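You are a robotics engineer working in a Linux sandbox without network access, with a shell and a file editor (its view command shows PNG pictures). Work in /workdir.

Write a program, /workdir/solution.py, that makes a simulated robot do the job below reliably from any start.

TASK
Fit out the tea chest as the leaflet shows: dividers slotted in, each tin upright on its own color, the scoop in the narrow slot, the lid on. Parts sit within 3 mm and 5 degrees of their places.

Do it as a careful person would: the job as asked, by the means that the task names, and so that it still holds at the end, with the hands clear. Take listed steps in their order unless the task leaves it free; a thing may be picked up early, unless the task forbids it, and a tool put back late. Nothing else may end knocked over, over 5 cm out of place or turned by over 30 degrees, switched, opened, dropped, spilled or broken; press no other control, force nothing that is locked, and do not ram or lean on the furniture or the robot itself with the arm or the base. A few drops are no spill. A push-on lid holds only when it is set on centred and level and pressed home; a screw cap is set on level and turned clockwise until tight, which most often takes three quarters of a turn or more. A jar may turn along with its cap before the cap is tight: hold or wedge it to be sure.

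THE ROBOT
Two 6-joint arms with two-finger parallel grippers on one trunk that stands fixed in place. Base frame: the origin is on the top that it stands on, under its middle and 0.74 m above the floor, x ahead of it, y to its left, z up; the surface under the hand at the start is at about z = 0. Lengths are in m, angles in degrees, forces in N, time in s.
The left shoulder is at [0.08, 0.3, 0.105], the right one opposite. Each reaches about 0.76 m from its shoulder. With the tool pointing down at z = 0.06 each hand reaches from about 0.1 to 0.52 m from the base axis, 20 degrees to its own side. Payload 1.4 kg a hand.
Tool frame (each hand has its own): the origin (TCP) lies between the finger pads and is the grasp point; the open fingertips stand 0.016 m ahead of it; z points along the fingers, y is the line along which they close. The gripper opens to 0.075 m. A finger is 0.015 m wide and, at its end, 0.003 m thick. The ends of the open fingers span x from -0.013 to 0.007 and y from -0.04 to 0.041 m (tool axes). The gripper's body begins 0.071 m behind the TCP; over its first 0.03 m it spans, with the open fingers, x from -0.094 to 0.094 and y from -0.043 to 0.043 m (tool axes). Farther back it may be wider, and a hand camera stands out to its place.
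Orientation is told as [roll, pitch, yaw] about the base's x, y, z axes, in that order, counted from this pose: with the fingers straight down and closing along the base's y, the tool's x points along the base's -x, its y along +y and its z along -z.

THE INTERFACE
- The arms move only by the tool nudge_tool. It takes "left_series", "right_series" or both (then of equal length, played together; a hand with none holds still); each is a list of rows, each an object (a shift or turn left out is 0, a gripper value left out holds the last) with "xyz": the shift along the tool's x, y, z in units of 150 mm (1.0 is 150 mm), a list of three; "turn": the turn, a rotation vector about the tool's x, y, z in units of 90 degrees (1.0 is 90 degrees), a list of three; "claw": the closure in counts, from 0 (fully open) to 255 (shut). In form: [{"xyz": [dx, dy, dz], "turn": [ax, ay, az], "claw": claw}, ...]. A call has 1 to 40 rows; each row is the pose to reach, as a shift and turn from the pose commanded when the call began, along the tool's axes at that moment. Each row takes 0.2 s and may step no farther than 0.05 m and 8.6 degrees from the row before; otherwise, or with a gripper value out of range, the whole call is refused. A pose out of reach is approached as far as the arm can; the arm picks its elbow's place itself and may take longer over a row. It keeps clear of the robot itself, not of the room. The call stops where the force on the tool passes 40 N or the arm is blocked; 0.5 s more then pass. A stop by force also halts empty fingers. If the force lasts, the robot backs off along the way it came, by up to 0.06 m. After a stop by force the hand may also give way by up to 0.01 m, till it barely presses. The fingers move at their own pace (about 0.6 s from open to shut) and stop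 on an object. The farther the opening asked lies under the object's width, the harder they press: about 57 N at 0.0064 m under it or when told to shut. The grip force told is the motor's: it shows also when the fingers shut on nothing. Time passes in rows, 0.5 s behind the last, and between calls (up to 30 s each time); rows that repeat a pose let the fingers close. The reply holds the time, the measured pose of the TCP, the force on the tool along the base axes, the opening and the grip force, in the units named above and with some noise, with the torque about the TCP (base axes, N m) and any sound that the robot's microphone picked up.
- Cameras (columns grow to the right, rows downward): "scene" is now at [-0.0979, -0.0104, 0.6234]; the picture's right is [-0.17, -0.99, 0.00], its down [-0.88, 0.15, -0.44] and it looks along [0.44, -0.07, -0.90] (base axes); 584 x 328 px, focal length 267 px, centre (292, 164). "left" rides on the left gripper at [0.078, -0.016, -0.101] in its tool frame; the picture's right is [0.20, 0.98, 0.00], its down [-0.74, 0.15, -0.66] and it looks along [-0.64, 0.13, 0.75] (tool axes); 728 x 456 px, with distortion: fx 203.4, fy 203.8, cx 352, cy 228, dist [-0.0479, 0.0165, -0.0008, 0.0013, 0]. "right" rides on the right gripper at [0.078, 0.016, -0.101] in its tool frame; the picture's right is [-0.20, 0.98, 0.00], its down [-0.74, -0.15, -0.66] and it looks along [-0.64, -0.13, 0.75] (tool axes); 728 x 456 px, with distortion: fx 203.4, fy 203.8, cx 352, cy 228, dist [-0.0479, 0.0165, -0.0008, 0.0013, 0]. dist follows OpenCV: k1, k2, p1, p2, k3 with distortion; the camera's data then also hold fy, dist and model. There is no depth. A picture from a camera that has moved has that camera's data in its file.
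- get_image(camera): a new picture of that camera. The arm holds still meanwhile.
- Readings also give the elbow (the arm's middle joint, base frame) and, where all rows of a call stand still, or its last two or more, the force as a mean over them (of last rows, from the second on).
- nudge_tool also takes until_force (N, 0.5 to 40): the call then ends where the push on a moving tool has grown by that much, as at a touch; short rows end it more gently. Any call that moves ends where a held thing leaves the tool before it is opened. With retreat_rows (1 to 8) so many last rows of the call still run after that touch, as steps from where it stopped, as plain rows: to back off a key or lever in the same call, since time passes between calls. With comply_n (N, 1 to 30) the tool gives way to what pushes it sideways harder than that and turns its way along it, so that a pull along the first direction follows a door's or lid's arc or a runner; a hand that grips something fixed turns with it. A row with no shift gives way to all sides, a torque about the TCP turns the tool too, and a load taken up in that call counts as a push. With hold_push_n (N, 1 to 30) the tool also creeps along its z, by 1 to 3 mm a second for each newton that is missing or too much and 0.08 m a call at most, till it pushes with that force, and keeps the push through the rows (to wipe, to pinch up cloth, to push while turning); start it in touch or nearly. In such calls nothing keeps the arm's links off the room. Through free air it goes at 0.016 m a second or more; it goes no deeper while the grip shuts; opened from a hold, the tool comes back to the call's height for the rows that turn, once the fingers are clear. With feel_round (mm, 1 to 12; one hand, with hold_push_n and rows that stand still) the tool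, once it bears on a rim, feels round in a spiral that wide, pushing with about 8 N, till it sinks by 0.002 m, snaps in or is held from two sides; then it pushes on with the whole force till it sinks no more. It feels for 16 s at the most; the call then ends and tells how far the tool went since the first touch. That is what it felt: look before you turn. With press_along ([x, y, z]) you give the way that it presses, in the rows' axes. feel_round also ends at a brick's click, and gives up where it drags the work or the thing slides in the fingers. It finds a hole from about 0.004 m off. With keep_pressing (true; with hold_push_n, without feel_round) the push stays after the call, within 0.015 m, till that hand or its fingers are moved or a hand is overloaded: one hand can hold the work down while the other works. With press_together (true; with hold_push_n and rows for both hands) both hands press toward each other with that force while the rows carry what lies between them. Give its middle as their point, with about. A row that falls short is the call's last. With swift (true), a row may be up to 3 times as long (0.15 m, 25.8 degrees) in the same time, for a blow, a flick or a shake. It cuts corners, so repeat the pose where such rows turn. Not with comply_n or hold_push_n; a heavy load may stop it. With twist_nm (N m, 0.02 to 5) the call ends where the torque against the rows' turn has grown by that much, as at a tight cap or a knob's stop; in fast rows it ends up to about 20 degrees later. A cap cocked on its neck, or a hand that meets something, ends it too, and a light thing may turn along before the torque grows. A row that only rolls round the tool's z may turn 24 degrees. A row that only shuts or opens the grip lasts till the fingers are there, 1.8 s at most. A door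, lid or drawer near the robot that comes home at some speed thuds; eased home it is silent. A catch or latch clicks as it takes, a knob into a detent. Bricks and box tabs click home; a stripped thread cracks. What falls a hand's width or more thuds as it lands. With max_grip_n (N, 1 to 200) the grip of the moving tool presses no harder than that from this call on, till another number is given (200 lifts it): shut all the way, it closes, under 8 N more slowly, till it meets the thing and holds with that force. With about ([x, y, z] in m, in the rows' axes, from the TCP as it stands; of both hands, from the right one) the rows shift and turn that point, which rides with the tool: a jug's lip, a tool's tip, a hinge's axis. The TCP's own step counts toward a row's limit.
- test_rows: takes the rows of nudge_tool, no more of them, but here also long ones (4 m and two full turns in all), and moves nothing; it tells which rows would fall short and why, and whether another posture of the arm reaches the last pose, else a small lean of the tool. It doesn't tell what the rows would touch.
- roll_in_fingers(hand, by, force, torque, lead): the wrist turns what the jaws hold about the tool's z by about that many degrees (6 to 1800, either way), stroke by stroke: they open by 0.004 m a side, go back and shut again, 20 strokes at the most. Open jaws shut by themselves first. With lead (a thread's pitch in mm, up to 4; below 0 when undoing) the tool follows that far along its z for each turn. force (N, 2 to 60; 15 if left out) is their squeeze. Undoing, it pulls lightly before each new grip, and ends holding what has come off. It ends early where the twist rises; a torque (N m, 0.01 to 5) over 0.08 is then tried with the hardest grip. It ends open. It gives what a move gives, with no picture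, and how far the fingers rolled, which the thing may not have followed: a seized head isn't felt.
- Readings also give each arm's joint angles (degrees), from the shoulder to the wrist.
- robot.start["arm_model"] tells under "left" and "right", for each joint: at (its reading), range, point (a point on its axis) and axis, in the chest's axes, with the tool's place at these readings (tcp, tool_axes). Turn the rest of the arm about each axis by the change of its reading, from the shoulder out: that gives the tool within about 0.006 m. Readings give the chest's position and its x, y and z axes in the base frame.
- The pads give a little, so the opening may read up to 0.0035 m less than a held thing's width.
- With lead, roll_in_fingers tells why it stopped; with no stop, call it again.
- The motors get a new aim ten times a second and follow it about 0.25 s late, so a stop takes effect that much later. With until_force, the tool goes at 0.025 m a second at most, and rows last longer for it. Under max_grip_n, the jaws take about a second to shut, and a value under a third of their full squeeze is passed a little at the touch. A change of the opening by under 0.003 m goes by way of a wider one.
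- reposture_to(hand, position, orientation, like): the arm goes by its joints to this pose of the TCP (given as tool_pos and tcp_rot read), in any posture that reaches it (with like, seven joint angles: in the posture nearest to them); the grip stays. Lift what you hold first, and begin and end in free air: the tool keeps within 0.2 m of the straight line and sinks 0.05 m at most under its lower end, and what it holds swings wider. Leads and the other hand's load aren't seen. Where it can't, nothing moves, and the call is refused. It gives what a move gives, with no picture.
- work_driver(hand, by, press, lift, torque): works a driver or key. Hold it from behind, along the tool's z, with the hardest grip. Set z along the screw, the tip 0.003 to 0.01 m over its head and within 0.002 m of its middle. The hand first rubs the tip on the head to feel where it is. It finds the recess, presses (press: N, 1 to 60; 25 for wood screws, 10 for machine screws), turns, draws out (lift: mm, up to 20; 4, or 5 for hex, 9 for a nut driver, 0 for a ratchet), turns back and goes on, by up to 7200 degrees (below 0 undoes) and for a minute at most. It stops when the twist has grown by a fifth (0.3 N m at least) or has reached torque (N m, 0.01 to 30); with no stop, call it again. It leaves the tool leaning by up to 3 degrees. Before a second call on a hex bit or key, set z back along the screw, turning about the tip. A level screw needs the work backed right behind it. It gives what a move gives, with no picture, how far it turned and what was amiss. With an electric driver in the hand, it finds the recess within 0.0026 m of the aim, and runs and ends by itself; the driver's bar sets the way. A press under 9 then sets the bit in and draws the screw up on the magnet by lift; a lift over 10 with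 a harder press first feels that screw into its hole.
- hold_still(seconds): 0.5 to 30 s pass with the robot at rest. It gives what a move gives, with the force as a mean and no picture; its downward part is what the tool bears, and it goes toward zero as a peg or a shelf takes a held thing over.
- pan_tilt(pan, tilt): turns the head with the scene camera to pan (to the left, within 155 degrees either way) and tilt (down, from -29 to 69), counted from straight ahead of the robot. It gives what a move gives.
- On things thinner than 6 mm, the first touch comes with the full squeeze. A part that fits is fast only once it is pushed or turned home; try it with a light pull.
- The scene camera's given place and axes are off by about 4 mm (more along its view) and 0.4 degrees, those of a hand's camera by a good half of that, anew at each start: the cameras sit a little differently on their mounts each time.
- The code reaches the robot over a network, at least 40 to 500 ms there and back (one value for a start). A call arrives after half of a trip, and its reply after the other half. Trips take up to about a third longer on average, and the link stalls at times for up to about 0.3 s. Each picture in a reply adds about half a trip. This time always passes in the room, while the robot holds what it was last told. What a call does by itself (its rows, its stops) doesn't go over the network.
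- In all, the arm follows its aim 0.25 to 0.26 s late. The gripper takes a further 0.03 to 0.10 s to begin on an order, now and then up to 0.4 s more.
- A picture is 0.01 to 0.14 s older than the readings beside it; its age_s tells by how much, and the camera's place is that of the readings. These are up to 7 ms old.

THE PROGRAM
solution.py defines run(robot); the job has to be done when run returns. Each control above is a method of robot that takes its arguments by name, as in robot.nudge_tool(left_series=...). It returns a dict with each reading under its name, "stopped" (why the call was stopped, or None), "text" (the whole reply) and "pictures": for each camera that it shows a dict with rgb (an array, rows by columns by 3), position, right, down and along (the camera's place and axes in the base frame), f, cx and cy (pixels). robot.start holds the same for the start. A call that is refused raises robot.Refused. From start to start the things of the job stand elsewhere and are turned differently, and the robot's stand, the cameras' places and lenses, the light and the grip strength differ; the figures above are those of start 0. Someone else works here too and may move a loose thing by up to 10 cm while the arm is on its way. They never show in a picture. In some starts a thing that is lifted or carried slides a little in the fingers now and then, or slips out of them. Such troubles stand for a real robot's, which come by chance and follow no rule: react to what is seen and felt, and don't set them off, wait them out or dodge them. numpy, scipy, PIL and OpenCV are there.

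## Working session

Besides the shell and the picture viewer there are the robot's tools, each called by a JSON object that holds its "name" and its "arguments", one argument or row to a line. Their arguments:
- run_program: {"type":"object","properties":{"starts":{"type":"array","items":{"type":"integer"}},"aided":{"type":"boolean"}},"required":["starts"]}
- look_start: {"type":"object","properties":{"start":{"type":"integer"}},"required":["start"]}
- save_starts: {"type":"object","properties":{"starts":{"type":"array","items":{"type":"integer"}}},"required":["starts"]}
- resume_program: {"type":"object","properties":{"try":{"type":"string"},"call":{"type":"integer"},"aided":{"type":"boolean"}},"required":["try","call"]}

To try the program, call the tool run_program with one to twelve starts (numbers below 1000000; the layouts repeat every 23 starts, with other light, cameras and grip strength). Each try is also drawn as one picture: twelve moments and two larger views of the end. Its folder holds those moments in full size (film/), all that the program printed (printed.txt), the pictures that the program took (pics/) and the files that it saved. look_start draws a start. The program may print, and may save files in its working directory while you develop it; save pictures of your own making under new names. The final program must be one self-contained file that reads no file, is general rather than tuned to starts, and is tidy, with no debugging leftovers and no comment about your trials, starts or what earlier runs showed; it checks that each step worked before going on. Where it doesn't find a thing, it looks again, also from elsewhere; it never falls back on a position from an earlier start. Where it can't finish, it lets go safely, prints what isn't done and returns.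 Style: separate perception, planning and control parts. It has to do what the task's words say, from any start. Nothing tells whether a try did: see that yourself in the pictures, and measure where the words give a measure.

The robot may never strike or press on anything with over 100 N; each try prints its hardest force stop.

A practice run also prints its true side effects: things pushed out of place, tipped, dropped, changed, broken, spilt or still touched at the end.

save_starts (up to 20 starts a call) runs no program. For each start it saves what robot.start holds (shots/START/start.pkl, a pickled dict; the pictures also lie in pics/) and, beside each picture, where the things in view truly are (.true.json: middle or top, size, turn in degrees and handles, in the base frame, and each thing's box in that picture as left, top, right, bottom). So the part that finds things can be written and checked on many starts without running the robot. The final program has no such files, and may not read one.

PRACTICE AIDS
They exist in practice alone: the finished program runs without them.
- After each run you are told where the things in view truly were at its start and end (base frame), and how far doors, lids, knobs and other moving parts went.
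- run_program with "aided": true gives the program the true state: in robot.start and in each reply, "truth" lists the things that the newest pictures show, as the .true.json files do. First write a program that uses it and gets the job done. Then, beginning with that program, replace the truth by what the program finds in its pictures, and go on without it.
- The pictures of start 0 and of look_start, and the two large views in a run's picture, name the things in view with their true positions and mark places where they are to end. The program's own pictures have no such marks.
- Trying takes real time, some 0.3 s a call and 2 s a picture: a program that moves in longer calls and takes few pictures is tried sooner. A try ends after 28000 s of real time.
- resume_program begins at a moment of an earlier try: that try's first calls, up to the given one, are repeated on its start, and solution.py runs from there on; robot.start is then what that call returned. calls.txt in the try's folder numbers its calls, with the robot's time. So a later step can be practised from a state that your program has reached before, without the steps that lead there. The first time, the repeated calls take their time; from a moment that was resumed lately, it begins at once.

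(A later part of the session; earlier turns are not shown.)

```bash
cd /workdir; cat src/2b_eyes.py
```

```text
TABLE_AREA = ((0.0, 0.72), (-0.78, 0.75))

# Ways in which a part may have moved in the fingers: along the tool's x and z, and in pitch.
SWINGS = [(0, 0, pitch) for pitch in (0, 3, -3, 7, -7, 12, -12, 18, -18, 25, -25, 33, -33, 42, -42)]
SLIDES = [(0, 0, 0), (0, 0.005, 0), (0, 0, 7), (0, 0, -7), (0.005, 0, 0), (-0.005, 0, 0), (0, -0.004, 0),
          (0, 0.005, 7), (0, 0.005, -7), (0, 0.01, 0), (0, 0, 14), (0, 0, -14)]
# How far a thing may be from its supposed pose if it stands on the table.
STANDING = [0.004, 0.004, 0.0001, 0.05 * DEG, 0.05 * DEG, 2 * DEG]
ROUGHLY = [0.004, 0.004, 0.0005, 0.2 * DEG, 0.2 * DEG, 4 * DEG]
# Shifts that help a fit off edges which only look like the right ones.
STEPS = [(0, 0), (0.007, 0), (-0.007, 0), (0.014, 0), (-0.014, 0), (0, 0.007), (0, -0.007)]


def around(frame, reach):
    return [(middle - reach, middle + reach) for middle in frame[:2, 3]]


def merit(fit):
    return fit.points * fit.support ** 2


def stood_up(frame, height):
    """The upright pose on the table that keeps a thing's point at that height in place."""
    return upright(*carry(frame, height * Z)[:2], 0, yaw_of(frame))


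class Calibration:
    """A Kalman filter for the offsets of an arm's joint readings, and for the chest's x, y and yaw
    as that arm finds them.  It learns from things that stand level on the table, and from seeing
    the same chest out of different postures."""

    DRIFT = np.diag(np.r_[np.radians([0.01, 0.04, 0.04, 0.1, 0.1, 0.04]), 0.0002, 0.0002, 0.05 * DEG] ** 2)

    def __init__(self, linkage):
        self.linkage, self.state = linkage, np.zeros(9)
        self.doubt = np.diag(np.r_[np.radians([0.7, 1, 1, 2, 2, 3.5]), 1, 1, 1] ** 2)

    @property
    def offsets(self):
        return self.state[:6]

    @property
    def chest(self):
        return upright(*self.state[6:8], 0, self.state[8])

    def expect_chest(self, frame, reach):
        self.state[6:] = *frame[:2, 3], yaw_of(frame)
        self.doubt[6:], self.doubt[:, 6:] = 0, 0
        self.doubt[6:, 6:] = np.diag(np.square([reach, reach, reach / 0.4]))

    def learn(self, reading, in_tool, errors):
        """Takes in a thing's pose in the tool frame.  The errors are those of its height and lean,
        and for the chest also those of its place and yaw."""
        def misfit(state):
            seen = self.linkage.tool(reading + state[:6]) @ in_tool
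            yaw = yaw_of(upright(yaw=-state[8]) @ seen)
            return np.r_[seen[2, 3], seen[:2, 2], carry(seen, RIM * Z)[:2] - state[6:8], yaw][:len(noise)]

        noise = np.diag(np.repeat(errors, [1, 2, 2, 1][:len(errors)]) ** 2)
        self.doubt += self.DRIFT
        for _ in range(2):
            now = misfit(self.state)
            slopes = np.array([misfit(self.state + 1e-4 * unit) - now for unit in np.eye(9)]).T / 1e-4
            spread = slopes @ self.doubt @ slopes.T + noise
            if now[3:] @ np.linalg.solve(spread[3:, 3:], now[3:]) < 18:
                gain = self.doubt @ slopes.T @ np.linalg.inv(spread)
                self.state = self.state - gain @ now
                self.doubt -= gain @ slopes @ self.doubt
                break
            self.expect_chest(self.linkage.tool(reading + self.offsets) @ in_tool, 0.1)


class Eyes:
    """Takes pictures, finds the things in them and keeps the workplace up to date."""

    def __init__(self, robot, arms, workplace):
        self.robot, self.arms, self.workplace = robot, arms, workplace
        self.mounts = {side: self.find_mount(arm) for side, arm in arms.items()}
        self.overview = None

    def picture(self, camera):
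        return View(self.robot.get_image(camera=camera)["pictures"][camera])

    def find_mount(self, arm):
        """Measures where the camera sits on the hand, by the open fingers in its picture."""
        view = View(self.robot.start["pictures"][arm.name])
        view.relative = np.log(view.relative)      # the fingers are dark
        fit = fit_shape(view, finger_shape(arm.side), arm.tool, [0.002] * 3 + [0.25 * DEG] * 3,
                        (8, 5, 3, 2, 1.5), view.pose)
        return inverse(fit.pose if fit.support > 0.5 else arm.tool) @ view.pose

    def block_robot(self, view, skip=None):
        bodies = [np.vstack([circle(0.042, z, 12) for z in (0, 0.03)]),
                  np.vstack([circle(0.018, z, 12) for z in (0, 0.42)])]
        for arm in self.arms.values():
            if arm is not skip:
                bodies += arm.linkage.bodies(arm.joints, arm.width)
            if arm.part is not None:
                bodies += arm.part.bodies(arm.tool @ arm.held)
        view.blocked = view.covered(bodies, 1)

    def scene_view(self, pan):
        self.robot.pan_tilt(pan=pan, tilt=57)
        view = self.picture("scene")
        self.block_robot(view)
        return view

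    def hand_view(self, arm):
        view = self.picture(arm.name)
        view.pose = arm.tool @ self.mounts[arm.side]
        view.block_hand(arm.tool, arm.width)
        if arm.part is not None:
            arm.part.pose = arm.tool @ arm.held
        return view

    def is_held(self, thing):
        return any(thing is arm.part for arm in self.arms.values())

    # ---- finding things roughly

    def sightings(self, view, thing, area=TABLE_AREA, step=0.003, count=1, blocked=None):
        """The best scores of a thing's pattern, with their poses, where no other thing stands."""
        taken = [(other.pose, other.blocks) for other in self.workplace.others(thing)
                 if other not in thing.contents and not self.is_held(other)]
        return scan(view, thing.pattern, area, step, thing.yaws, count, blocked, taken)

    def best_sighting(self, view, thing):
        """Searches the whole table.  The edges of the thing's shape add to the score of its pattern.
        Places near its last one count for more, and those that were tried in vain for less."""
        def weighed(score, frame):
            if score > 0.4:
                score += 0.6 * fit_shape(view, thing.shape, frame, ROUGHLY, (3, 2, 1.5)).support
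            if thing.measured is not None and gap_between(frame, thing.measured)[0] < 0.13:
                score += 0.15
            tries = sum(gap_between(frame, place)[0] < 0.03 for place in thing.refuted)
            return score - 0.2 * min(tries, 2), frame

        sightings = self.sightings(view, thing, count=4 + 4 * len(thing.refuted))
        return max((weighed(*sighting) for sighting in sightings), key=lambda sighting: sighting[0])

    def find_leaflets(self, view):
        avoid = []
        for _ in range(3):
            leaflet = Leaflet()
            score, leaflet.pose = scan(view, leaflet.pattern, ((0.3, 0.65), (-1.0, 1.1)), 0.005, leaflet.yaws,
                                       1, taken=avoid)[0]
            if score > 0.35:
                self.workplace.leaflets.append(leaflet)
                avoid.append((leaflet.pose, np.array([block(box(-0.4, 0.4, -0.42, 0.42, 0, 0.1))])))

    def keep_overview(self, view):
        """Keeps a scene picture, with the known things marked, to tell where the table is bare."""
        view.blocked = view.covered([thing.outline(thing.pose) for thing in self.workplace.others()], 4)
        self.overview = view

    def is_bare(self, points):
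        view = self.overview
        spots = np.rint(view.pixels(points[view.shows(points)])).astype(int)
        return (view.likeness("table")[spots[:, 1], spots[:, 0]] < 0.4).sum() < 0.2 * len(points)

    def check_neighbours(self, view, thing):
        """Looks whether the loose things near a thing still stand where they did."""
        for other in self.workplace.others(thing):
            near = np.linalg.norm(other.pose[:2, 3] - thing.pose[:2, 3]) < 0.25
            if near and not self.is_held(other) and self.workplace.holder(other) is other \
                    and not isinstance(other, Leaflet):
                score, frame = self.sightings(view, other, around(other.pose, 0.12))[0]
                if score > other.likely and gap_between(frame, other.pose)[0] > 0.007:
                    other.move_to(other.alike(frame))

    # ---- measuring them

    def hiding(self, view, thing):
        """The pixels in which a thing may be hidden by others, apart from what stands in it."""
        eye, holder, bodies = view.pose[:3, 3], self.workplace.holder(thing), []
        for other in self.workplace.others(thing):
            nearer = np.linalg.norm(other.pose[:2, 3] - eye[:2]) < np.linalg.norm(thing.pose[:2, 3] - eye[:2])
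            if other is holder or other in holder.contents:
                if isinstance(other, Tin) and thing is not holder and (nearer or not isinstance(thing, Tin)):
                    bodies.append(carry(other.pose, Tin.upper_part))
            elif self.is_held(other) or nearer:
                bodies += other.bodies(other.pose)
        return view.covered(bodies, 3)

    def in_sight(self, arm, tool, thing):
        """How many of a thing's edge samples the camera would see past the hand and its load."""
        view = View(self.robot.start["pictures"][arm.name])
        view.pose = tool @ self.mounts[arm.side]
        view.block_hand(tool, arm.width)
        view.blocked = view.covered(arm.part.bodies(tool @ arm.held), 3)
        places = thing.shape.edges[:, :3]
        return view.shows(carry(thing.pose, places[places[:, 2] > LEDGE - 0.001])).sum()

    def measure(self, view, thing, reach):
        """The best fit of a thing's shape, within a reach of the place where it is thought to be."""
        blocked, shape = self.hiding(view, thing), thing.shape
        tins = [carry(seat, Tin.upper_part) for part, seat in thing.contents.items() if isinstance(part, Tin)]

        def best_fit(guesses):
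            return max((fit_shape(view, shape, guess, [0.006] * 3 + [2 * DEG] * 3,
                                  blocked=blocked | view.covered([carry(guess, tin) for tin in tins], 3))
                        for guess in guesses), key=merit)

        if not reach:
            return best_fit([thing.pose])
        sightings = self.sightings(view, thing, around(thing.pose, reach), 0.002, 5, blocked)
        fit = best_fit([thing.pose] + [frame for score, frame in sightings if score > 0.5 * thing.likely])
        fit = best_fit([fit.pose @ other @ upright(*step) for step in STEPS for other in (upright(), *thing.lookalikes)])
        return fit._replace(pose=thing.alike(fit.pose))

    def locate(self, arm, view, thing, reaches=(0, 0.04, 0.13)):
        """Measures a thing that stands on the table, and with it the arm's errors.  Gives the
        thing's pose as seen, which is exact with respect to the hand."""
        fit = Fit(thing.pose, 0, 0)
        for reach in reaches:
            fit = max(fit, self.measure(view, thing, reach), key=merit)
            distance, angle = gap_between(fit.pose, thing.pose)
            if fit.support > (0.6 if distance < 0.003 else 0.7):
                break
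        enough = 0.38 if distance < 0.005 and angle < 10 * DEG else thing.enough
        if fit.support < enough or fit.points < 20 or lean_of(fit.pose) > 9 * DEG:
            raise Lost(thing)
        in_tool = inverse(arm.tool) @ fit.pose
        sag = 5 if isinstance(arm.part, Lid) else 1      # a heavy load bends the arm for a while
        arm.calibration.learn(arm.reading, in_tool, sag * np.array(thing.errors))
        view.pose = arm.tool @ self.mounts[arm.side]
        if arm.part is not None:
            arm.part.pose = arm.tool @ arm.held
        seen = arm.tool @ in_tool
        thing.move_to(stood_up(seen, thing.top))
        thing.measured, thing.refuted = thing.pose, []
        if isinstance(thing, (Scoop, Divider)):      # too flat to tell their own distance well
            thing.pose = seen = fit_shape(view, thing.shape, thing.pose, STANDING,
                                          blocked=self.hiding(view, thing)).pose
            e = inverse(seen) @ arm.tool @ in_tool  #DBG
            print("      free vs standing", (e[:3, 3] * 1000).round(1), np.degrees(turn_of(e)).round(1))  #DBG
        return seen

    def locate_within(self, view, part, holder, seen):
        """Measures a part that stands in the chest or the rest, which was seen at a pose."""
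        guess = seen @ inverse(holder.pose) @ part.pose
        fit = fit_shape(view, part.shape, guess, part.leeway, (4, 2.5, 1.5, 1.5), blocked=self.hiding(view, part),
                        walls=(seen, holder.shape.solids))
        view.items.append((part.shape, inverse(view.pose) @ fit.pose))  #DBG
        e = inverse(seen @ holder.contents[part]) @ fit.pose  #DBG
        print(f"    [{view.name}] {part.name} within sup {fit.support:.2f} n {fit.points}", (e[:3, 3] * 1000).round(2), np.degrees(turn_of(e)).round(1))  #DBG
        return fit

    def locate_part(self, arm, view, part):
        """Measures a part wherever it stands.  Gives its pose and that of its holder, as seen."""
        holder = self.workplace.holder(part)
        if holder is part:
            return (self.locate(arm, view, part),) * 2
        if isinstance(part, Lid):
            frame = arm.calibration.chest
            fit = max((self.measure(view, part, reach) for reach in (0, 0.01)), key=merit)
        else:
            frame = self.locate(arm, view, holder)
            fit = self.locate_within(view, part, holder, frame)
        if fit.support < 0.35:
            raise Lost(part)
        part.pose, part.refuted = holder.pose @ inverse(frame) @ fit.pose, []
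        return fit.pose, frame

    def locate_held(self, arm, view):
        """Looks whether the part has swung between the pads or slid along them, and if so
        measures it anew.  It takes clearer signs to believe in a slide."""
        part, chest = arm.part, self.workplace.chest
        before, pads = arm.tool @ arm.held, arm.tool @ pose(position=0.006 * Z)
        walls = None if chest.pose is None else (chest.pose, chest.walls)

        def best_fit(give, starts):
            return max((fit_shape(view, part.shape, before, give, (4, 2.5, 1.5, 1.5), pads,
                                  np.array([x, 0, z, 0, pitch * DEG, 0]), walls=walls)
                        for x, z, pitch in starts), key=merit)

        fit = fit_shape(view, part.shape, before, 0.05 * part.give, (1.5,), pads, walls=walls)
        tries = 1 if fit.support > 0.7 else 12 if fit.support > 0.35 else None
        options = [(best_fit(part.give * [0.08, 1, 0.08, 1, 1, 1], SWINGS[:tries]), 1),
                   (best_fit(part.give, SLIDES[:tries]), 1.6)]
        print(f"    [{view.name}] held {fit.support:.2f} n {fit.points}", *[f"| {o.support:.2f} n {o.points} {((inverse(pads) @ o.pose @ inverse(before) @ pads)[:3, 3] * 1000).round(1)} {np.degrees(turn_of(inverse(pads) @ o.pose @ inverse(before) @ pads)).round(1)}" for o, _ in options])  #DBG
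        for option, doubt in options:
            if option.points > fit.points + 9 * doubt and option.support > fit.support + 0.1 * doubt \
                    and view.apart(part.shape, fit.pose, option.pose) > part.jitter * doubt:
                fit, arm.held = option, inverse(arm.tool) @ option.pose
                print("     MOVED", doubt)  #DBG
        free = options[-1][0]
        if free.support > max(0.45, fit.support - 0.05):
            arm.held = blend(arm.held, inverse(arm.tool) @ free.pose, part.trust)
        part.pose = arm.tool @ arm.held
        return fit.support > 0.25
```

```bash
cd /workdir; cat src/3_planning.py
```

```text
# ======================================================================================
# Planning
# ======================================================================================

CLEAR_HEIGHT = 0.077      # over all loose things, wherever they stand
RELEASE = 0.004       # the fingers open by this much to let go in the chest
AWKWARD = 2.0      # the cost of a move from which a better one is sought

Leg = namedtuple("Leg", "side start end")
Grasp = namedtuple("Grasp", "cost tool")


class Linkage:
    """Kinematics of the left (side 1) or right (side -1) arm.  Its joints are the swing, the
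    shoulder, the elbow, and the wrist's pitch, yaw and roll; arrays hold one posture a row."""

    UPPER, FORE, CRANK, LINK = 0.264, 0.25224, 13.76 * DEG, 0.074
    TIP = np.array([0.044, 0, 0.1664])
    LOW, HIGH = np.radians([[-135, -80, 28, -88, -88, -118], [135, 110, 165, 88, 88, 118]])

    def __init__(self, side):
        self.side = side
        self.base = np.array([0.06, 0.3 * side, 0.105])
        self.parked = self.aloft(128 * DEG * side)

    @staticmethod
    def aloft(swing):
        """A posture in which the arm can swing over everything on the table."""
        return np.r_[swing, np.radians([24, 54, 72, 0, 0])]

    def skeleton(self, joints):
        """The places of shoulder, elbow, wrist and the hand's root."""
        swing, shoulder, elbow, pitch = joints.T[:4, :, None]
        out = np.cos(swing) * X + np.sin(swing) * Y
        places = [self.base + 0.02 * out]
        for length, angle in ((self.UPPER, shoulder), (self.FORE, shoulder + elbow - self.CRANK),
                              (self.LINK, shoulder + elbow + pitch)):
            places.append(places[-1] + length * (np.sin(angle) * out + np.cos(angle) * Z))
        return places

    def tools(self, joints):
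        wrist = np.column_stack([joints[:, 1:4].sum(1), joints[:, 4:]])
        rotation = (Rotation.from_euler("z", joints[:, :1]) * Rotation.from_euler("YXZ", wrist)).as_matrix()
        tools = np.tile(np.eye(4), (len(joints), 1, 1))
        tools[:, :3, :3] = rotation
        tools[:, :3, 3] = self.skeleton(joints)[3] + rotation @ self.TIP
        return tools

    def postures(self, tools):
        root = tools[:, :3, 3] - tools[:, :3, :3] @ self.TIP - self.base
        swing = np.arctan2(root[:, 1], root[:, 0])
        wrist = turn(-swing[:, None] * Z) @ tools[:, :3, :3]
        slope = np.arctan2(wrist[:, 0, 2], wrist[:, 2, 2]) % (2 * np.pi)
        out = np.hypot(root[:, 0], root[:, 1]) - 0.02 - self.LINK * np.sin(slope)
        up = root[:, 2] - self.LINK * np.cos(slope)
        bend = np.arccos(np.clip((out ** 2 + up ** 2 - self.UPPER ** 2 - self.FORE ** 2)
                                 / (2 * self.UPPER * self.FORE), -1, 1))
        shoulder = np.arctan2(out, up) - np.arctan2(self.FORE * np.sin(bend),
                                                    self.UPPER + self.FORE * np.cos(bend))
        elbow = bend + self.CRANK
        return np.column_stack([swing, shoulder, elbow, slope - shoulder - elbow,
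                                -np.arcsin(np.clip(wrist[:, 1, 2], -1, 1)),
                                np.arctan2(wrist[:, 1, 0], wrist[:, 1, 1])])

    def tool(self, joints):
        return self.tools(joints[None])[0]

    def posture(self, tool):
        return self.postures(tool[None])[0]

    def bodies(self, joints, opening):
        """The corner points of convex bodies that enclose the arm."""
        places = [self.base - 0.06 * Z] + [place[0] for place in self.skeleton(joints[None])]
        ball = np.vstack([circle(0.044, 0, 8), circle(0.03, 0.034, 6), circle(0.03, -0.034, 6)])
        hand = finger_pieces(opening) + [corners(solid) for solid in (HAND_BODY, HAND_MOTOR, HAND_CAMERA)]
        return ([np.vstack([a + ball, b + ball]) for a, b in zip(places, places[1:])]
                + [carry(self.tool(joints), points) for points in hand])

    def leeway(self, joints):
        """How far the joints stay from the ends of their ranges."""
        return np.minimum(joints - self.LOW, self.HIGH - joints).min(-1)

    def raised(self, joints, height):
        """The posture with the tool that much higher, pitched outward if it has to be."""
        tools = np.tile(shifted(self.tool(joints), height * Z), (20, 1, 1))
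        axis = np.sin(joints[0]) * X - np.cos(joints[0]) * Y
        tools[:, :3, :3] = turn(np.arange(20)[:, None] * 3 * DEG * axis) @ tools[:, :3, :3]
        options = self.postures(tools)
        fine = self.leeway(options) > min(5 * DEG, self.leeway(joints) - DEG)
        return options[fine.argmax()] if fine.any() else joints - [0, height / 0.5, 0, 0, 0, 0]


def distance_to(obstacles, points):
    """How far points are from the nearest block (up to 0.1).  An obstacle is a pose with blocks."""
    flat = points.reshape(-1, 3)
    result = np.full(len(flat), 0.1)
    for frame, blocks in obstacles:
        local = carry(inverse(frame), flat)
        near = np.flatnonzero(((local > (blocks[:, :3] - blocks[:, 3:6]).min(0) - 0.07)
                               & (local < (blocks[:, :3] + blocks[:, 3:6]).max(0) + 0.07)).all(1))
        excess = np.abs(local[near, None] - blocks[:, :3]) - blocks[:, 3:6]
        flank = excess[..., :2] + blocks[:, 6:]
        flank = np.linalg.norm(np.maximum(flank, 0), axis=-1) + np.minimum(flank.max(-1), 0) - blocks[:, 6]
        gap = np.hypot(np.maximum(flank, 0), np.maximum(excess[..., 2], 0))
        gap += np.minimum(np.maximum(flank, excess[..., 2]), 0)
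        result[near] = np.minimum(result[near], gap.min(1))
    return result.reshape(points.shape[:-1])


def spread_over(tools, points):
    """Points of the tool frame at each of several tool poses."""
    return points @ tools[:, :3, :3].transpose(0, 2, 1) + tools[:, None, :3, 3]


def arm_balls(linkage, joints):
    """Points along the upper arm, and along the forearm and wrist."""
    shoulder, elbow, wrist, root = (place[:, None] for place in linkage.skeleton(joints))
    shares = np.linspace(0, 1, 9)[:, None]
    return shoulder + shares * (elbow - shoulder), np.hstack([elbow + shares * (wrist - elbow), root])


def clearances(linkage, joints, opening, obstacles, load=None):
    """For each posture, the free room round the fingers and round the rest of the arm.  A load
    (points in the tool frame) counts with the fingers."""
    tools = linkage.tools(joints)
    obstacles = obstacles + TRUNK
    fingers = finger_points(opening)
    fingers = spread_over(tools, fingers if load is None else np.vstack([fingers, load]))
    body = spread_over(tools, HAND_POINTS)
    upper, fore = arm_balls(linkage, joints)
    to_upper = np.linalg.norm(body[:, :, None] - upper[:, None], axis=-1).min((1, 2)) - ARM_RADIUS
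    return distance_to(obstacles, fingers).min(1), np.min(
        [distance_to(obstacles, body).min(1), body[..., 2].min(1) - 0.02, to_upper,
         distance_to(obstacles, fore).min(1) - ARM_RADIUS], 0)


def grasp_options(linkage, frame, turns, grips, opening, rise, obstacles):
    """For each grip, the cheapest way to hold a part at a pose and to come and go from above.
    The part looks the same after each of the turns.  A way that can't be taken costs infinity."""
    tools = np.array([frame @ upright(yaw=yaw) for yaw in turns])[:, None] @ grips
    low = tools.reshape(-1, 4, 4)
    high = low.copy()
    high[:, 2, 3] += rise
    joints = linkage.postures(np.vstack([low, high])).reshape(2, -1, 6)
    leeway = linkage.leeway(joints).min(0)
    cost = np.full(len(low), np.inf)
    fine = np.flatnonzero(leeway > 2.5 * DEG)
    if len(fine):
        fingers, body = (room.reshape(2, -1).min(0) for room in
                         clearances(linkage, joints[:, fine].reshape(-1, 6), opening, obstacles))
        cost[fine] = np.where((fingers < 0.0005) | (body < 0.003), np.inf,
                              4 * ramp(leeway[fine], 11 * DEG, 2.5 * DEG) ** 2
                              + 4 * ramp(fingers, 0.01, 0) ** 2 + 5 * ramp(body, 0.03, 0) ** 2
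                              + 0.1 * joints[0, fine, 5] ** 2 + 0.5 * joints[0, fine, 4] ** 2
                              + ramp(joints[0, fine, 2], 60 * DEG, 30 * DEG))
    cost = cost.reshape(len(turns), len(grips))
    return [Grasp(cost[best, i], tools[best, i]) for i, best in enumerate(cost.argmin(0))]


class Planner:
    """Chooses arms, grips and paths among the things of a workplace."""

    def __init__(self, workplace, is_bare):
        self.workplace, self.is_bare = workplace, is_bare
        self.linkages = {side: Linkage(side) for side in (1, -1)}

    def is_hemmed_in(self, part):
        return part in self.workplace.chest.contents and isinstance(part, (Tin, Scoop))

    def opening(self, part):
        """How wide the fingers come to a part where it now stands."""
        return part.width + RELEASE if self.is_hemmed_in(part) else part.opening

    def table_options(self, side, part, frame, grips, turns=None):
        """The ways to take a part from, or set it down at, a place."""
        return grasp_options(self.linkages[side], frame, turns or part.turns, grips,
                             part.width if self.is_hemmed_in(part) else part.opening,
                             part.rise, self.workplace.obstacles(part))

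    def seat_options(self, side, part, grips):
        """The ways to set a part into its place in the chest.  A hand that leans far has a poor view."""
        options = grasp_options(self.linkages[side], self.workplace.chest.pose @ part.seat, part.turns, grips,
                                part.width, part.depth + 0.012, self.workplace.obstacles(part))
        return [Grasp(cost + 6 * ramp(-np.arcsin(tool[2, 0]), 16 * DEG, 36 * DEG), tool) for cost, tool in options]

    def free_spots(self, part):
        """Places between the arms where a part can be set down, the roomiest first."""
        obstacles, spots = self.workplace.obstacles(part) + TRUNK, []
        for x, y, _ in grid(np.arange(0.12, 0.47, 0.04), np.arange(-0.42, 0.2, 0.04), [0]):
            for yaw in [0] if isinstance(part, Tin) else np.radians(range(0, 360 // len(part.turns), 30)):
                outline = part.outline(upright(x, y, 0, yaw))
                room = distance_to(obstacles, outline).min()
                if room > 0.02 and self.is_bare(outline * [1, 1, 0]):
                    spots.append((min(room, 0.05) - 0.03 * np.hypot(x - 0.28, y), upright(x, y, 0, yaw)))
        spots = [spot for _, spot in sorted(spots, key=lambda entry: -entry[0])]
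        return spots[::max(1, len(spots) // 60)]

    @staticmethod
    def best_leg(costs, starts, ends):
        """The least cost of a move between two sets of options, with its arm and both tool poses."""
        cost, side, i = min((starts[side][i].cost + ends[side][i].cost + costs[i], side, i)
                            for side in starts for i in range(len(costs)))
        return cost, side, starts[side][i].tool, ends[side][i].tool

    def next_leg(self, part, holder=None, held=None):
        """The next move of a part, which the arm on one side may already hold: to the chest (its
        end is then None), or first to a tool pose over the table, to be taken anew from there."""
        if holder is None:
            grips, costs = part.grips, part.grip_costs
            starts = {side: self.table_options(side, part, part.pose, grips) for side in self.linkages}
        else:
            grips, costs, starts = inverse(held)[None], [0], {holder: [Grasp(0, None)]}
        least, side, start, _ = self.best_leg(costs, starts, {side: self.seat_options(side, part, grips)
                                                              for side in starts})
        leg = Leg(side, start, None)
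        ends = {side: self.seat_options(side, part, part.grips) for side in self.linkages}
        floor = min(option.cost for options in ends.values() for option in options) + part.relay_cost
        if least > floor + (AWKWARD if holder is None else 2 * AWKWARD):
            for spot in self.free_spots(part):
                first, side, start, end = self.best_leg(costs, starts, {
                    side: self.table_options(side, part, spot, grips) for side in starts})
                if first + floor < least:
                    here = {side: self.table_options(side, part, spot, part.grips) for side in self.linkages}
                    cost = first + self.best_leg(part.grip_costs, here, ends)[0] + part.relay_cost
                    if cost < least:
                        least, leg = cost, Leg(side, start, end)
                    if least < floor + AWKWARD:
                        break
        print("  plan", part.name, leg.side, "relay" if leg.end is not None else "", round(least, 2))  #DBG
        if not np.isfinite(least):
            raise Setback(f"no arm can bring the {part.name} to its place")
        return leg

    def resting_place(self, side, part, held):
        """A tool pose at which a held part can be left on the table."""
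        best = min((self.table_options(side, part, spot, inverse(held)[None])[0] for spot in self.free_spots(part)),
                   key=lambda option: option.cost, default=Grasp(np.inf, None))
        if not np.isfinite(best.cost):
            raise Setback(f"there is no room to set the {part.name} down")
        return best.tool

    def is_clear(self, side, joints, opening, load=None, skip=None):
        linkage = self.linkages[side]
        room = clearances(linkage, joints[None], opening, self.workplace.obstacles(skip), load)
        return linkage.leeway(joints) > 2 * DEG and np.min(room) > 0.012

    def path(self, side, start, goal, opening, load=None, skip=None):
        """Postures that lead from start to goal, no higher than it takes to stay clear."""
        linkage, obstacles = self.linkages[side], self.workplace.obstacles(skip)
        if linkage.leeway(goal) < -2 * DEG:
            raise Setback("a place is out of the arm's reach")
        low = np.vstack([finger_points(opening)[:16], HAND_POINTS, np.zeros((0, 3)) if load is None else load])
        best = -np.inf, None
        for height, arch in ((0, 0), (0.025, 0), (0.05, 0), (0.05, 8), (0.08, 0), (0.08, 10),
                             (0.12, 10), (0.12, 22), (0.16, 30)):
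            a, b = (linkage.raised(end, height) if height else end for end in (start, goal))
            lift = np.array([0, -arch * DEG, 0, 0, 0, 0])
            joints = paced(linkage, [start, a, 0.75 * a + 0.25 * b + lift, 0.25 * a + 0.75 * b + lift, b, goal],
                           0.012)
            tools = linkage.tools(joints)
            room = np.minimum(*clearances(linkage, joints, opening, obstacles, load))
            heights = spread_over(tools, low)[..., 2].min(1)
            wanted_room, wanted_height = 0.022, CLEAR_HEIGHT
            for end in (0, -1):
                way = tools[:, :3, 3] - tools[end, :3, 3]
                wanted_room = np.minimum(wanted_room, room[end] - 0.002 + 0.3 * np.linalg.norm(way, axis=1))
                wanted_height = np.minimum(wanted_height, heights[end] - 0.008 + 2 * np.hypot(*way.T[:2]))
            merit = min((room - wanted_room).min(), 0.2 * (heights - wanted_height).min())
            best = max(best, (merit - (linkage.leeway(joints).min() < 0), joints), key=lambda option: option[0])
            if best[0] >= 0:
                break
        print("  path merit", round(best[0], 4), height, arch) if best[0] < 0 else None  #DBG
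        return best[1]


def paced(linkage, postures, stride):
    """Postures along a chain of postures, a stride apart or less, that start and end gently."""
    postures = np.asarray(postures)
    marks = np.linspace(0, len(postures) - 1, max(80, 4 * len(postures)))
    dense = np.column_stack([np.interp(marks, np.arange(len(postures)), joint) for joint in postures.T])
    travel = np.linalg.norm(np.diff(linkage.tools(dense)[:, :3, 3], axis=0), axis=1) / stride
    change = np.diff(dense, axis=0)
    turning = np.abs(np.column_stack([change[:, 0], change[:, 1:4].sum(1), change[:, 4:]])).sum(1) / (8 * DEG)
    effort = np.r_[0, np.cumsum(np.max([travel, turning, np.abs(change).max(1) / (8 * DEG)], 0) + 1e-9)]
    steps = np.r_[0, 0.5, np.ones(max(0, int(np.ceil(effort[-1] - 1)))), 0.5]
    shares = np.cumsum(steps) / steps.sum()
    return np.column_stack([np.interp(shares * effort[-1], effort, joint) for joint in dense.T])
```

```bash
cd /workdir; cat src/4_control.py
```

```text
# ======================================================================================
# Control
# ======================================================================================


class Setback(Exception):
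    """A step didn't go as it should."""


class Lost(Setback):
    """A thing isn't where it was thought to be."""

    def __init__(self, thing):
        super().__init__(f"the {thing.name} isn't where it was")
        self.thing = thing


class BadGrip(Setback):
    """The part in the hand had better be taken anew."""


class Arm:
    """Moves one arm.  Its aim runs ahead of its readings by a lag, which friction causes."""

    FRICTION = np.radians([0.1, 0.25, 0.2, 0.33, 0.42, 0.46])
    SLACK = np.radians([0.9, 1.2, 1.0, 1.6, 1.6, 2.2])
    STIFFNESS = np.array([80, 80, 80, 12, 10, 10])
    OPEN = 0.075

    def __init__(self, robot, side):
        self.robot, self.side, self.name = robot, side, "left" if side > 0 else "right"
        self.linkage = Linkage(side)
        self.calibration = Calibration(self.linkage)
        self.lag, self.heading = np.zeros(6), np.ones(6)
        self.part = self.held = None      # what it holds, and that part's pose in the tool frame
        self.note(robot.start)
        self.aim, self.aim_known = self.reading, False

    @property
    def joints(self):
        return self.reading + self.calibration.offsets

    @property
    def intended(self):
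        """The pose that the present aim stands for."""
        return self.linkage.tool(self.aim + self.calibration.offsets - self.lag)

    @property
    def tool(self):
        return self.linkage.tool(self.joints)

    @property
    def load(self):
        """Points on what it holds, in the tool frame."""
        return None if self.part is None else self.part.outline(self.held)

    @property
    def is_empty(self):
        return self.part is None or self.width < self.part.width - 0.004

    def note(self, reply):
        rotation = Rotation.from_euler("xyz", reply[self.name + "_tcp_rot"], degrees=True).as_matrix()
        self.reading = self.linkage.posture(pose(rotation @ TOOL_DOWN, reply[self.name + "_tool_pos"]))
        self.width = reply[self.name + "_width"]

    def regain_aim(self):
        """Gives the arm an aim in absolute terms, from which its later steps count."""
        joints = self.linkage.raised(self.reading, 0.01)
        tool = self.linkage.tool(joints)
        angles = Rotation.from_matrix(tool[:3, :3] @ TOOL_DOWN).as_euler("xyz", degrees=True)
        try:
            self.note(self.robot.reposture_to(hand=self.name, position=tool[:3, 3].tolist(),
                                              orientation=angles.tolist()))
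            self.aim = joints
        except self.robot.Refused:
            self.aim = self.reading
        self.aim_known = True

    def send(self, aims, opening=None, **options):
        """Runs through aims for the joints, one a row."""
        for first in range(0, len(aims), 40):
            chunk = np.clip(aims[first:first + 40], self.linkage.LOW + DEG, self.linkage.HIGH - DEG)
            steps = inverse(self.linkage.tool(self.aim)) @ self.linkage.tools(chunk)
            rows = [{"xyz": (step[:3, 3] / 0.15).tolist(), "turn": (turn_of(step) / (90 * DEG)).tolist()}
                    for step in steps]
            if opening is not None:
                rows[0]["claw"] = int(np.clip(round(255 * (1 - opening / self.OPEN)), 0, 255))
            try:
                reply = self.robot.nudge_tool(**{self.name + "_series": rows}, **options)
            except self.robot.Refused as refusal:
                raise Setback(f"a move of the {self.name} arm was refused: {refusal}") from refusal
            self.note(reply)
            self.aim = chunk[-1]
            if reply["stopped"] or "out of reach" in reply["text"]:
                self.aim, self.aim_known = self.reading, "is now the measured" in reply["text"]
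                self.lag = np.zeros(6)
                if "until_force" not in options or not reply["stopped"]:
                    raise Setback(f"the {self.name} arm was stopped: {reply['stopped'] or 'out of reach'}")
                print("   touch:", reply["stopped"])  #DBG
                break
        if self.part is not None and self.is_empty:
            raise Setback(f"the {self.part.name} slipped out")

    def aim_for(self, joints):
        return joints - self.calibration.offsets + self.lag

    def set_fingers(self, opening):
        self.send([self.aim] * 2, opening)

    def head(self, heading):
        """Shifts the lag of the joints that turn back, to help them over their friction."""
        self.lag = self.lag + (heading - self.heading) * self.FRICTION
        self.heading = heading

    def follow(self, path, opening=None):
        """Goes along postures in free air, and closes in on the last."""
        self.lag = self.heading * self.FRICTION
        self.close_in(self.linkage.tool(path[-1]), path[1:-1], opening, 0.75)

    def close_in(self, goal, lead=(), opening=None, learning=0.4):
        """Comes down to a pose with each joint from the same side as before, so that friction
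        and play leave the same error each time, and that error is allowed for."""
        joints = self.linkage.posture(goal)
        rise = self.linkage.raised(joints, 0.008) - joints
        self.head(np.where([0, 1, 1, 1, 0, 0] * rise > 0, -1, 1))
        aim, back = self.aim_for(joints), -self.heading * np.maximum(np.abs(rise), self.SLACK)
        rows = paced(self.linkage, [self.aim, *[self.aim_for(row) + back for row in lead], aim + back],
                     0.03 if self.part else 0.042)[1:]
        self.send([*rows, *[aim + share * back for share in (1, 0.5, 0.2, 0, 0, 0)]], opening)
        self.lag = self.lag + learning * (self.aim - self.reading - self.lag)

    def glide(self, *goals, stride=0.008, **options):
        """Goes straight from pose to pose."""
        aims = []
        for start, goal in zip((self.intended, *goals), goals):
            line = np.array([blend(start, goal, share) for share in np.linspace(0, 1, 9)])
            joints = paced(self.linkage, self.linkage.postures(line), stride)
            for before, after in zip(joints, joints[1:]):
                self.head(np.where(np.abs(after - before) > 0.04 * DEG, np.sign(after - before), self.heading))
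                aims.append(self.aim_for(after))
        self.send(aims + aims[-1:], **options)

    def weave(self, goals, pushes, point):
        """Runs through poses that go to and fro, which frees the joints of their lag.  At each, a
        point of the tool also pushes with a force on whatever holds it back."""
        self.lag, self.heading = np.zeros(6), np.zeros(6)
        aims = []
        for joints, push in zip(self.linkage.postures(np.array(goals)), pushes):
            places = spread_over(self.linkage.tools(joints + 1e-4 * np.eye(7, 6)), point[None])[:, 0]
            aims.append(self.aim_for(joints) + (places[:6] - places[6]) @ push / 1e-4 / self.STIFFNESS)
        self.send(aims)

    def rise(self, height):
        """Goes straight up, as far as the wrist lets it."""
        self.glide(self.linkage.tool(self.linkage.raised(self.joints, height)))


class Fitting:
    """Steers the part in a hand into its seat, by that hand's camera.  Heights count from the seat."""

    HOVER = 0.003

    def __init__(self, arm, eyes, chest, seat):
        self.arm, self.eyes, self.chest, self.seat, self.part = arm, eyes, chest, seat, arm.part
        self.seen = chest.pose
        outline = self.part.outline(upright())
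        self.foot = outline[outline[:, 2] < 0.001]

    def check_grip(self):
        view = self.eyes.hand_view(self.arm)
        if not self.eyes.locate_held(self.arm, view):
            raise BadGrip(f"the {self.part.name} can't be seen in the fingers")
        return view

    def look(self):
        self.seen = self.eyes.locate(self.arm, self.check_grip(), self.chest)

    def glance(self):
        """Looks while the part is in the chest.  What is hidden then is taken to be as it was."""
        view = self.eyes.hand_view(self.arm)
        self.eyes.locate_held(self.arm, view)
        try:
            self.seen = self.eyes.locate(self.arm, view, self.chest, (0, 0.01))
        except Lost:
            self.seen = self.chest.pose
            print("   blind")  #DBG

    def report(self, tag, height):  #DBG
        e = inverse(self.seen @ shifted(self.seat, height * Z)) @ self.arm.tool @ self.arm.held  #DBG
        print("  ", tag, (e[:3, 3] * 1000).round(2), np.degrees(turn_of(e)).round(2), "top", round((self.errors()[:, 2].max() - height) * 1000, 1), "chest", (self.chest.pose[:2, 3] * 1000).round(1), round(yaw_of(self.chest.pose) / DEG, 1))  #DBG

    def goal(self, height):
        return self.seen @ shifted(self.seat, height * Z) @ inverse(self.arm.held)

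    def offset(self):
        """The part's pose, counted from its seat."""
        return inverse(self.seen @ self.seat) @ self.arm.tool @ self.arm.held

    def errors(self):
        """How far the points of the part's foot are from their places, along the part's axes."""
        return carry(self.offset(), self.foot) - self.foot

    def has_sunk(self, height):
        self.glance()
        self.report("sink %.0f" % (height * 1000), height)  #DBG
        return self.errors()[:, 2].max() < height + 0.004

    def line_up(self, goal):
        """Comes to a pose over the mouth; goal gives that pose by what was seen last."""
        for _ in range(5):
            self.arm.close_in(goal())
            self.look()
            self.report("line", self.part.depth + 0.006)  #DBG
            if stray(carry(self.arm.held, self.foot), self.arm.tool, goal()) < self.part.play:
                break

    def enter(self):
        self.line_up(lambda: self.goal(self.part.depth + 0.006))
        return self.sink(self.part.depth - 0.008, 0.002)

    def sink(self, height, stride=0.004):
        self.arm.glide(self.goal(height), stride=stride, until_force=20)
        return self.has_sunk(height)

    def go_down(self):
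        """Lowers the part to just above the floor, and shifts it to the middle of its seat."""
        if not self.sink(self.HOVER):
            return False
        for _ in range(6):
            error = self.offset()[:3, 3] - self.HOVER * Z
            if np.linalg.norm(error[:2]) < 0.0012 and error[2] < 0.0012:
                break
            self.arm.glide(shifted(self.arm.intended, -0.7 * (self.seen @ self.seat)[:3, :3] @ error), stride=0.002)
            self.glance()
            self.report("centre", self.HOVER)  #DBG
        return True

    def set_home(self):
        self.arm.glide(shifted(self.arm.intended, -(self.offset()[2, 3] + 0.001) * Z), stride=0.002)
        self.glance()  #DBG
        self.report("home", 0)  #DBG

    def lift_out(self):
        """Levels the part where it is, so that it can't jam, and draws it out."""
        self.arm.glide(self.goal(self.errors()[:, 2].max()), self.goal(self.part.depth + 0.016), stride=0.004)
        self.look()

    def insert(self):
        self.arm.close_in(self.goal(self.part.depth + 0.022))
        self.look()
        for _ in range(5):
            if self.enter() and self.go_down():
                return self.set_home()
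            self.lift_out()
        raise BadGrip(f"the {self.part.name} doesn't go in")


class TinFitting(Fitting):
    """A last move down would take the tin off its middle again, so it is centred at the very floor."""

    HOVER = 0.0012

    def set_home(self):
        self.report("home", 0)  #DBG
        pass


class DividerFitting(Fitting):
    """The joints stick and slip by more than the play of a groove, so the grooves have to guide.
    The end under the camera dips into the chest and feels along the wall for its groove.  While it
    stays pressed in there, the other end comes down and wags till it drops into its own."""

    DIP, BACK, PUSH = 0.0065, 0.007, 1.35

    def slanted(self, near, far, along=0.0, across=0.0, wag=0.0):
        """The tool's pose with the divider's ends at two heights over the rim."""
        half = self.part.half_length
        slant = pose(turn(np.arcsin((far - near) / (2 * half)) * Y), [half + along, across, self.part.depth + near])
        return (self.seen @ self.seat @ upright(yaw=wag / half) @ slant @ upright(-half)
                @ inverse(self.arm.held))

    def feel(self, stages, cycles, rows):
        """Weaves through stages: a share of the time, the first three arguments of slanted, the
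        amplitudes of the other two, and the push toward the near end."""
        shares = np.linspace(0, 1, rows + 1)[1:]
        steps = np.column_stack([np.interp(shares, np.array(stages)[:, 0], column)
                                 for column in np.array(stages).T[1:]])
        steps[:, 3:5] *= np.sin(2 * np.pi * cycles * shares)[:, None]
        self.arm.weave([self.slanted(*step[:5]) for step in steps], steps[:, 5:] * (self.seen @ self.seat)[:3, 0],
                       carry(self.arm.held, self.part.half_length * X))

    def enter(self):
        dip, back, push = self.DIP, self.BACK, self.PUSH
        self.line_up(lambda: self.slanted(0.006, 0.024, -back))
        self.feel([(0.0, 0.006, 0.024, -back, 0, 0, 0), (0.15, -dip, 0.012, -back, 0, 0, 0),
                   (0.35, -dip, 0.012, 0, 0.002, 0, 0.3 * push), (0.8, -dip, 0.012, 0, 0.009, 0, push),
                   (0.95, -dip, 0.012, 0, 0, 0, push)], 4, 40)
        self.glance()
        near = carry(self.offset(), self.part.half_length * X) - self.part.half_length * X
        print("   near end", (near * 1000).round(1), np.degrees(turn_of(self.offset())).round(1))  #DBG
        if near[0] < -0.0028 or near[2] > self.part.depth - 0.003:
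            return False
        self.feel([(0.0, -dip, 0.012, 0, 0, 0, push), (0.15, -dip, 0.002, 0, 0, 0.001, push),
                   (0.75, -dip, -0.004, 0, 0, 0.0026, push), (0.95, -0.008, -0.008, 0, 0, 0, 0)], 4, 40)
        return self.has_sunk(self.part.depth - 0.008)

    def go_down(self):
        return self.sink(0.012) and self.sink(0.002)


class LidFitting(Fitting):
    """The lid hides the chest from the hand's camera, so it is set on by touch: one corner dips
    outside the chest's lip and is drawn against it, and then the lid is laid flat."""

    CORNER = np.array([1, 1, 0]) / np.sqrt(2)

    def look(self):
        self.check_grip()
        self.seen = self.arm.calibration.chest

    def dipped(self, height, outward, tilt):
        dip = pose(turn(tilt * DEG * np.cross(Z, self.CORNER)), self.seat[:3, 3] + height * Z + outward * self.CORNER)
        return self.seen @ dip @ pose(self.seat[:3, :3]) @ inverse(self.arm.held)

    def insert(self):
        self.arm.close_in(self.goal(self.part.depth + 0.012))
        for _ in range(3):
            self.look()
            for _ in range(2):
                self.arm.close_in(self.dipped(0.02, 0.005, 3.3))
            self.report("hover", 0.02)  #DBG
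            for stage in ((0.0095, 0.005, 3.3), (0.0095, -0.005, 3.3), (0.002, -0.005, 0), (-0.003, -0.002, 0)):
                self.arm.glide(self.dipped(*stage), stride=0.002)
                self.report("stage", 0)  #DBG
            self.look()
            self.report("down", 0)  #DBG
            if self.errors()[:, 2].max() < 0.0035:
                return
            self.arm.glide(shifted(self.arm.tool, 0.02 * Z))
        raise BadGrip("the lid doesn't go on")
```

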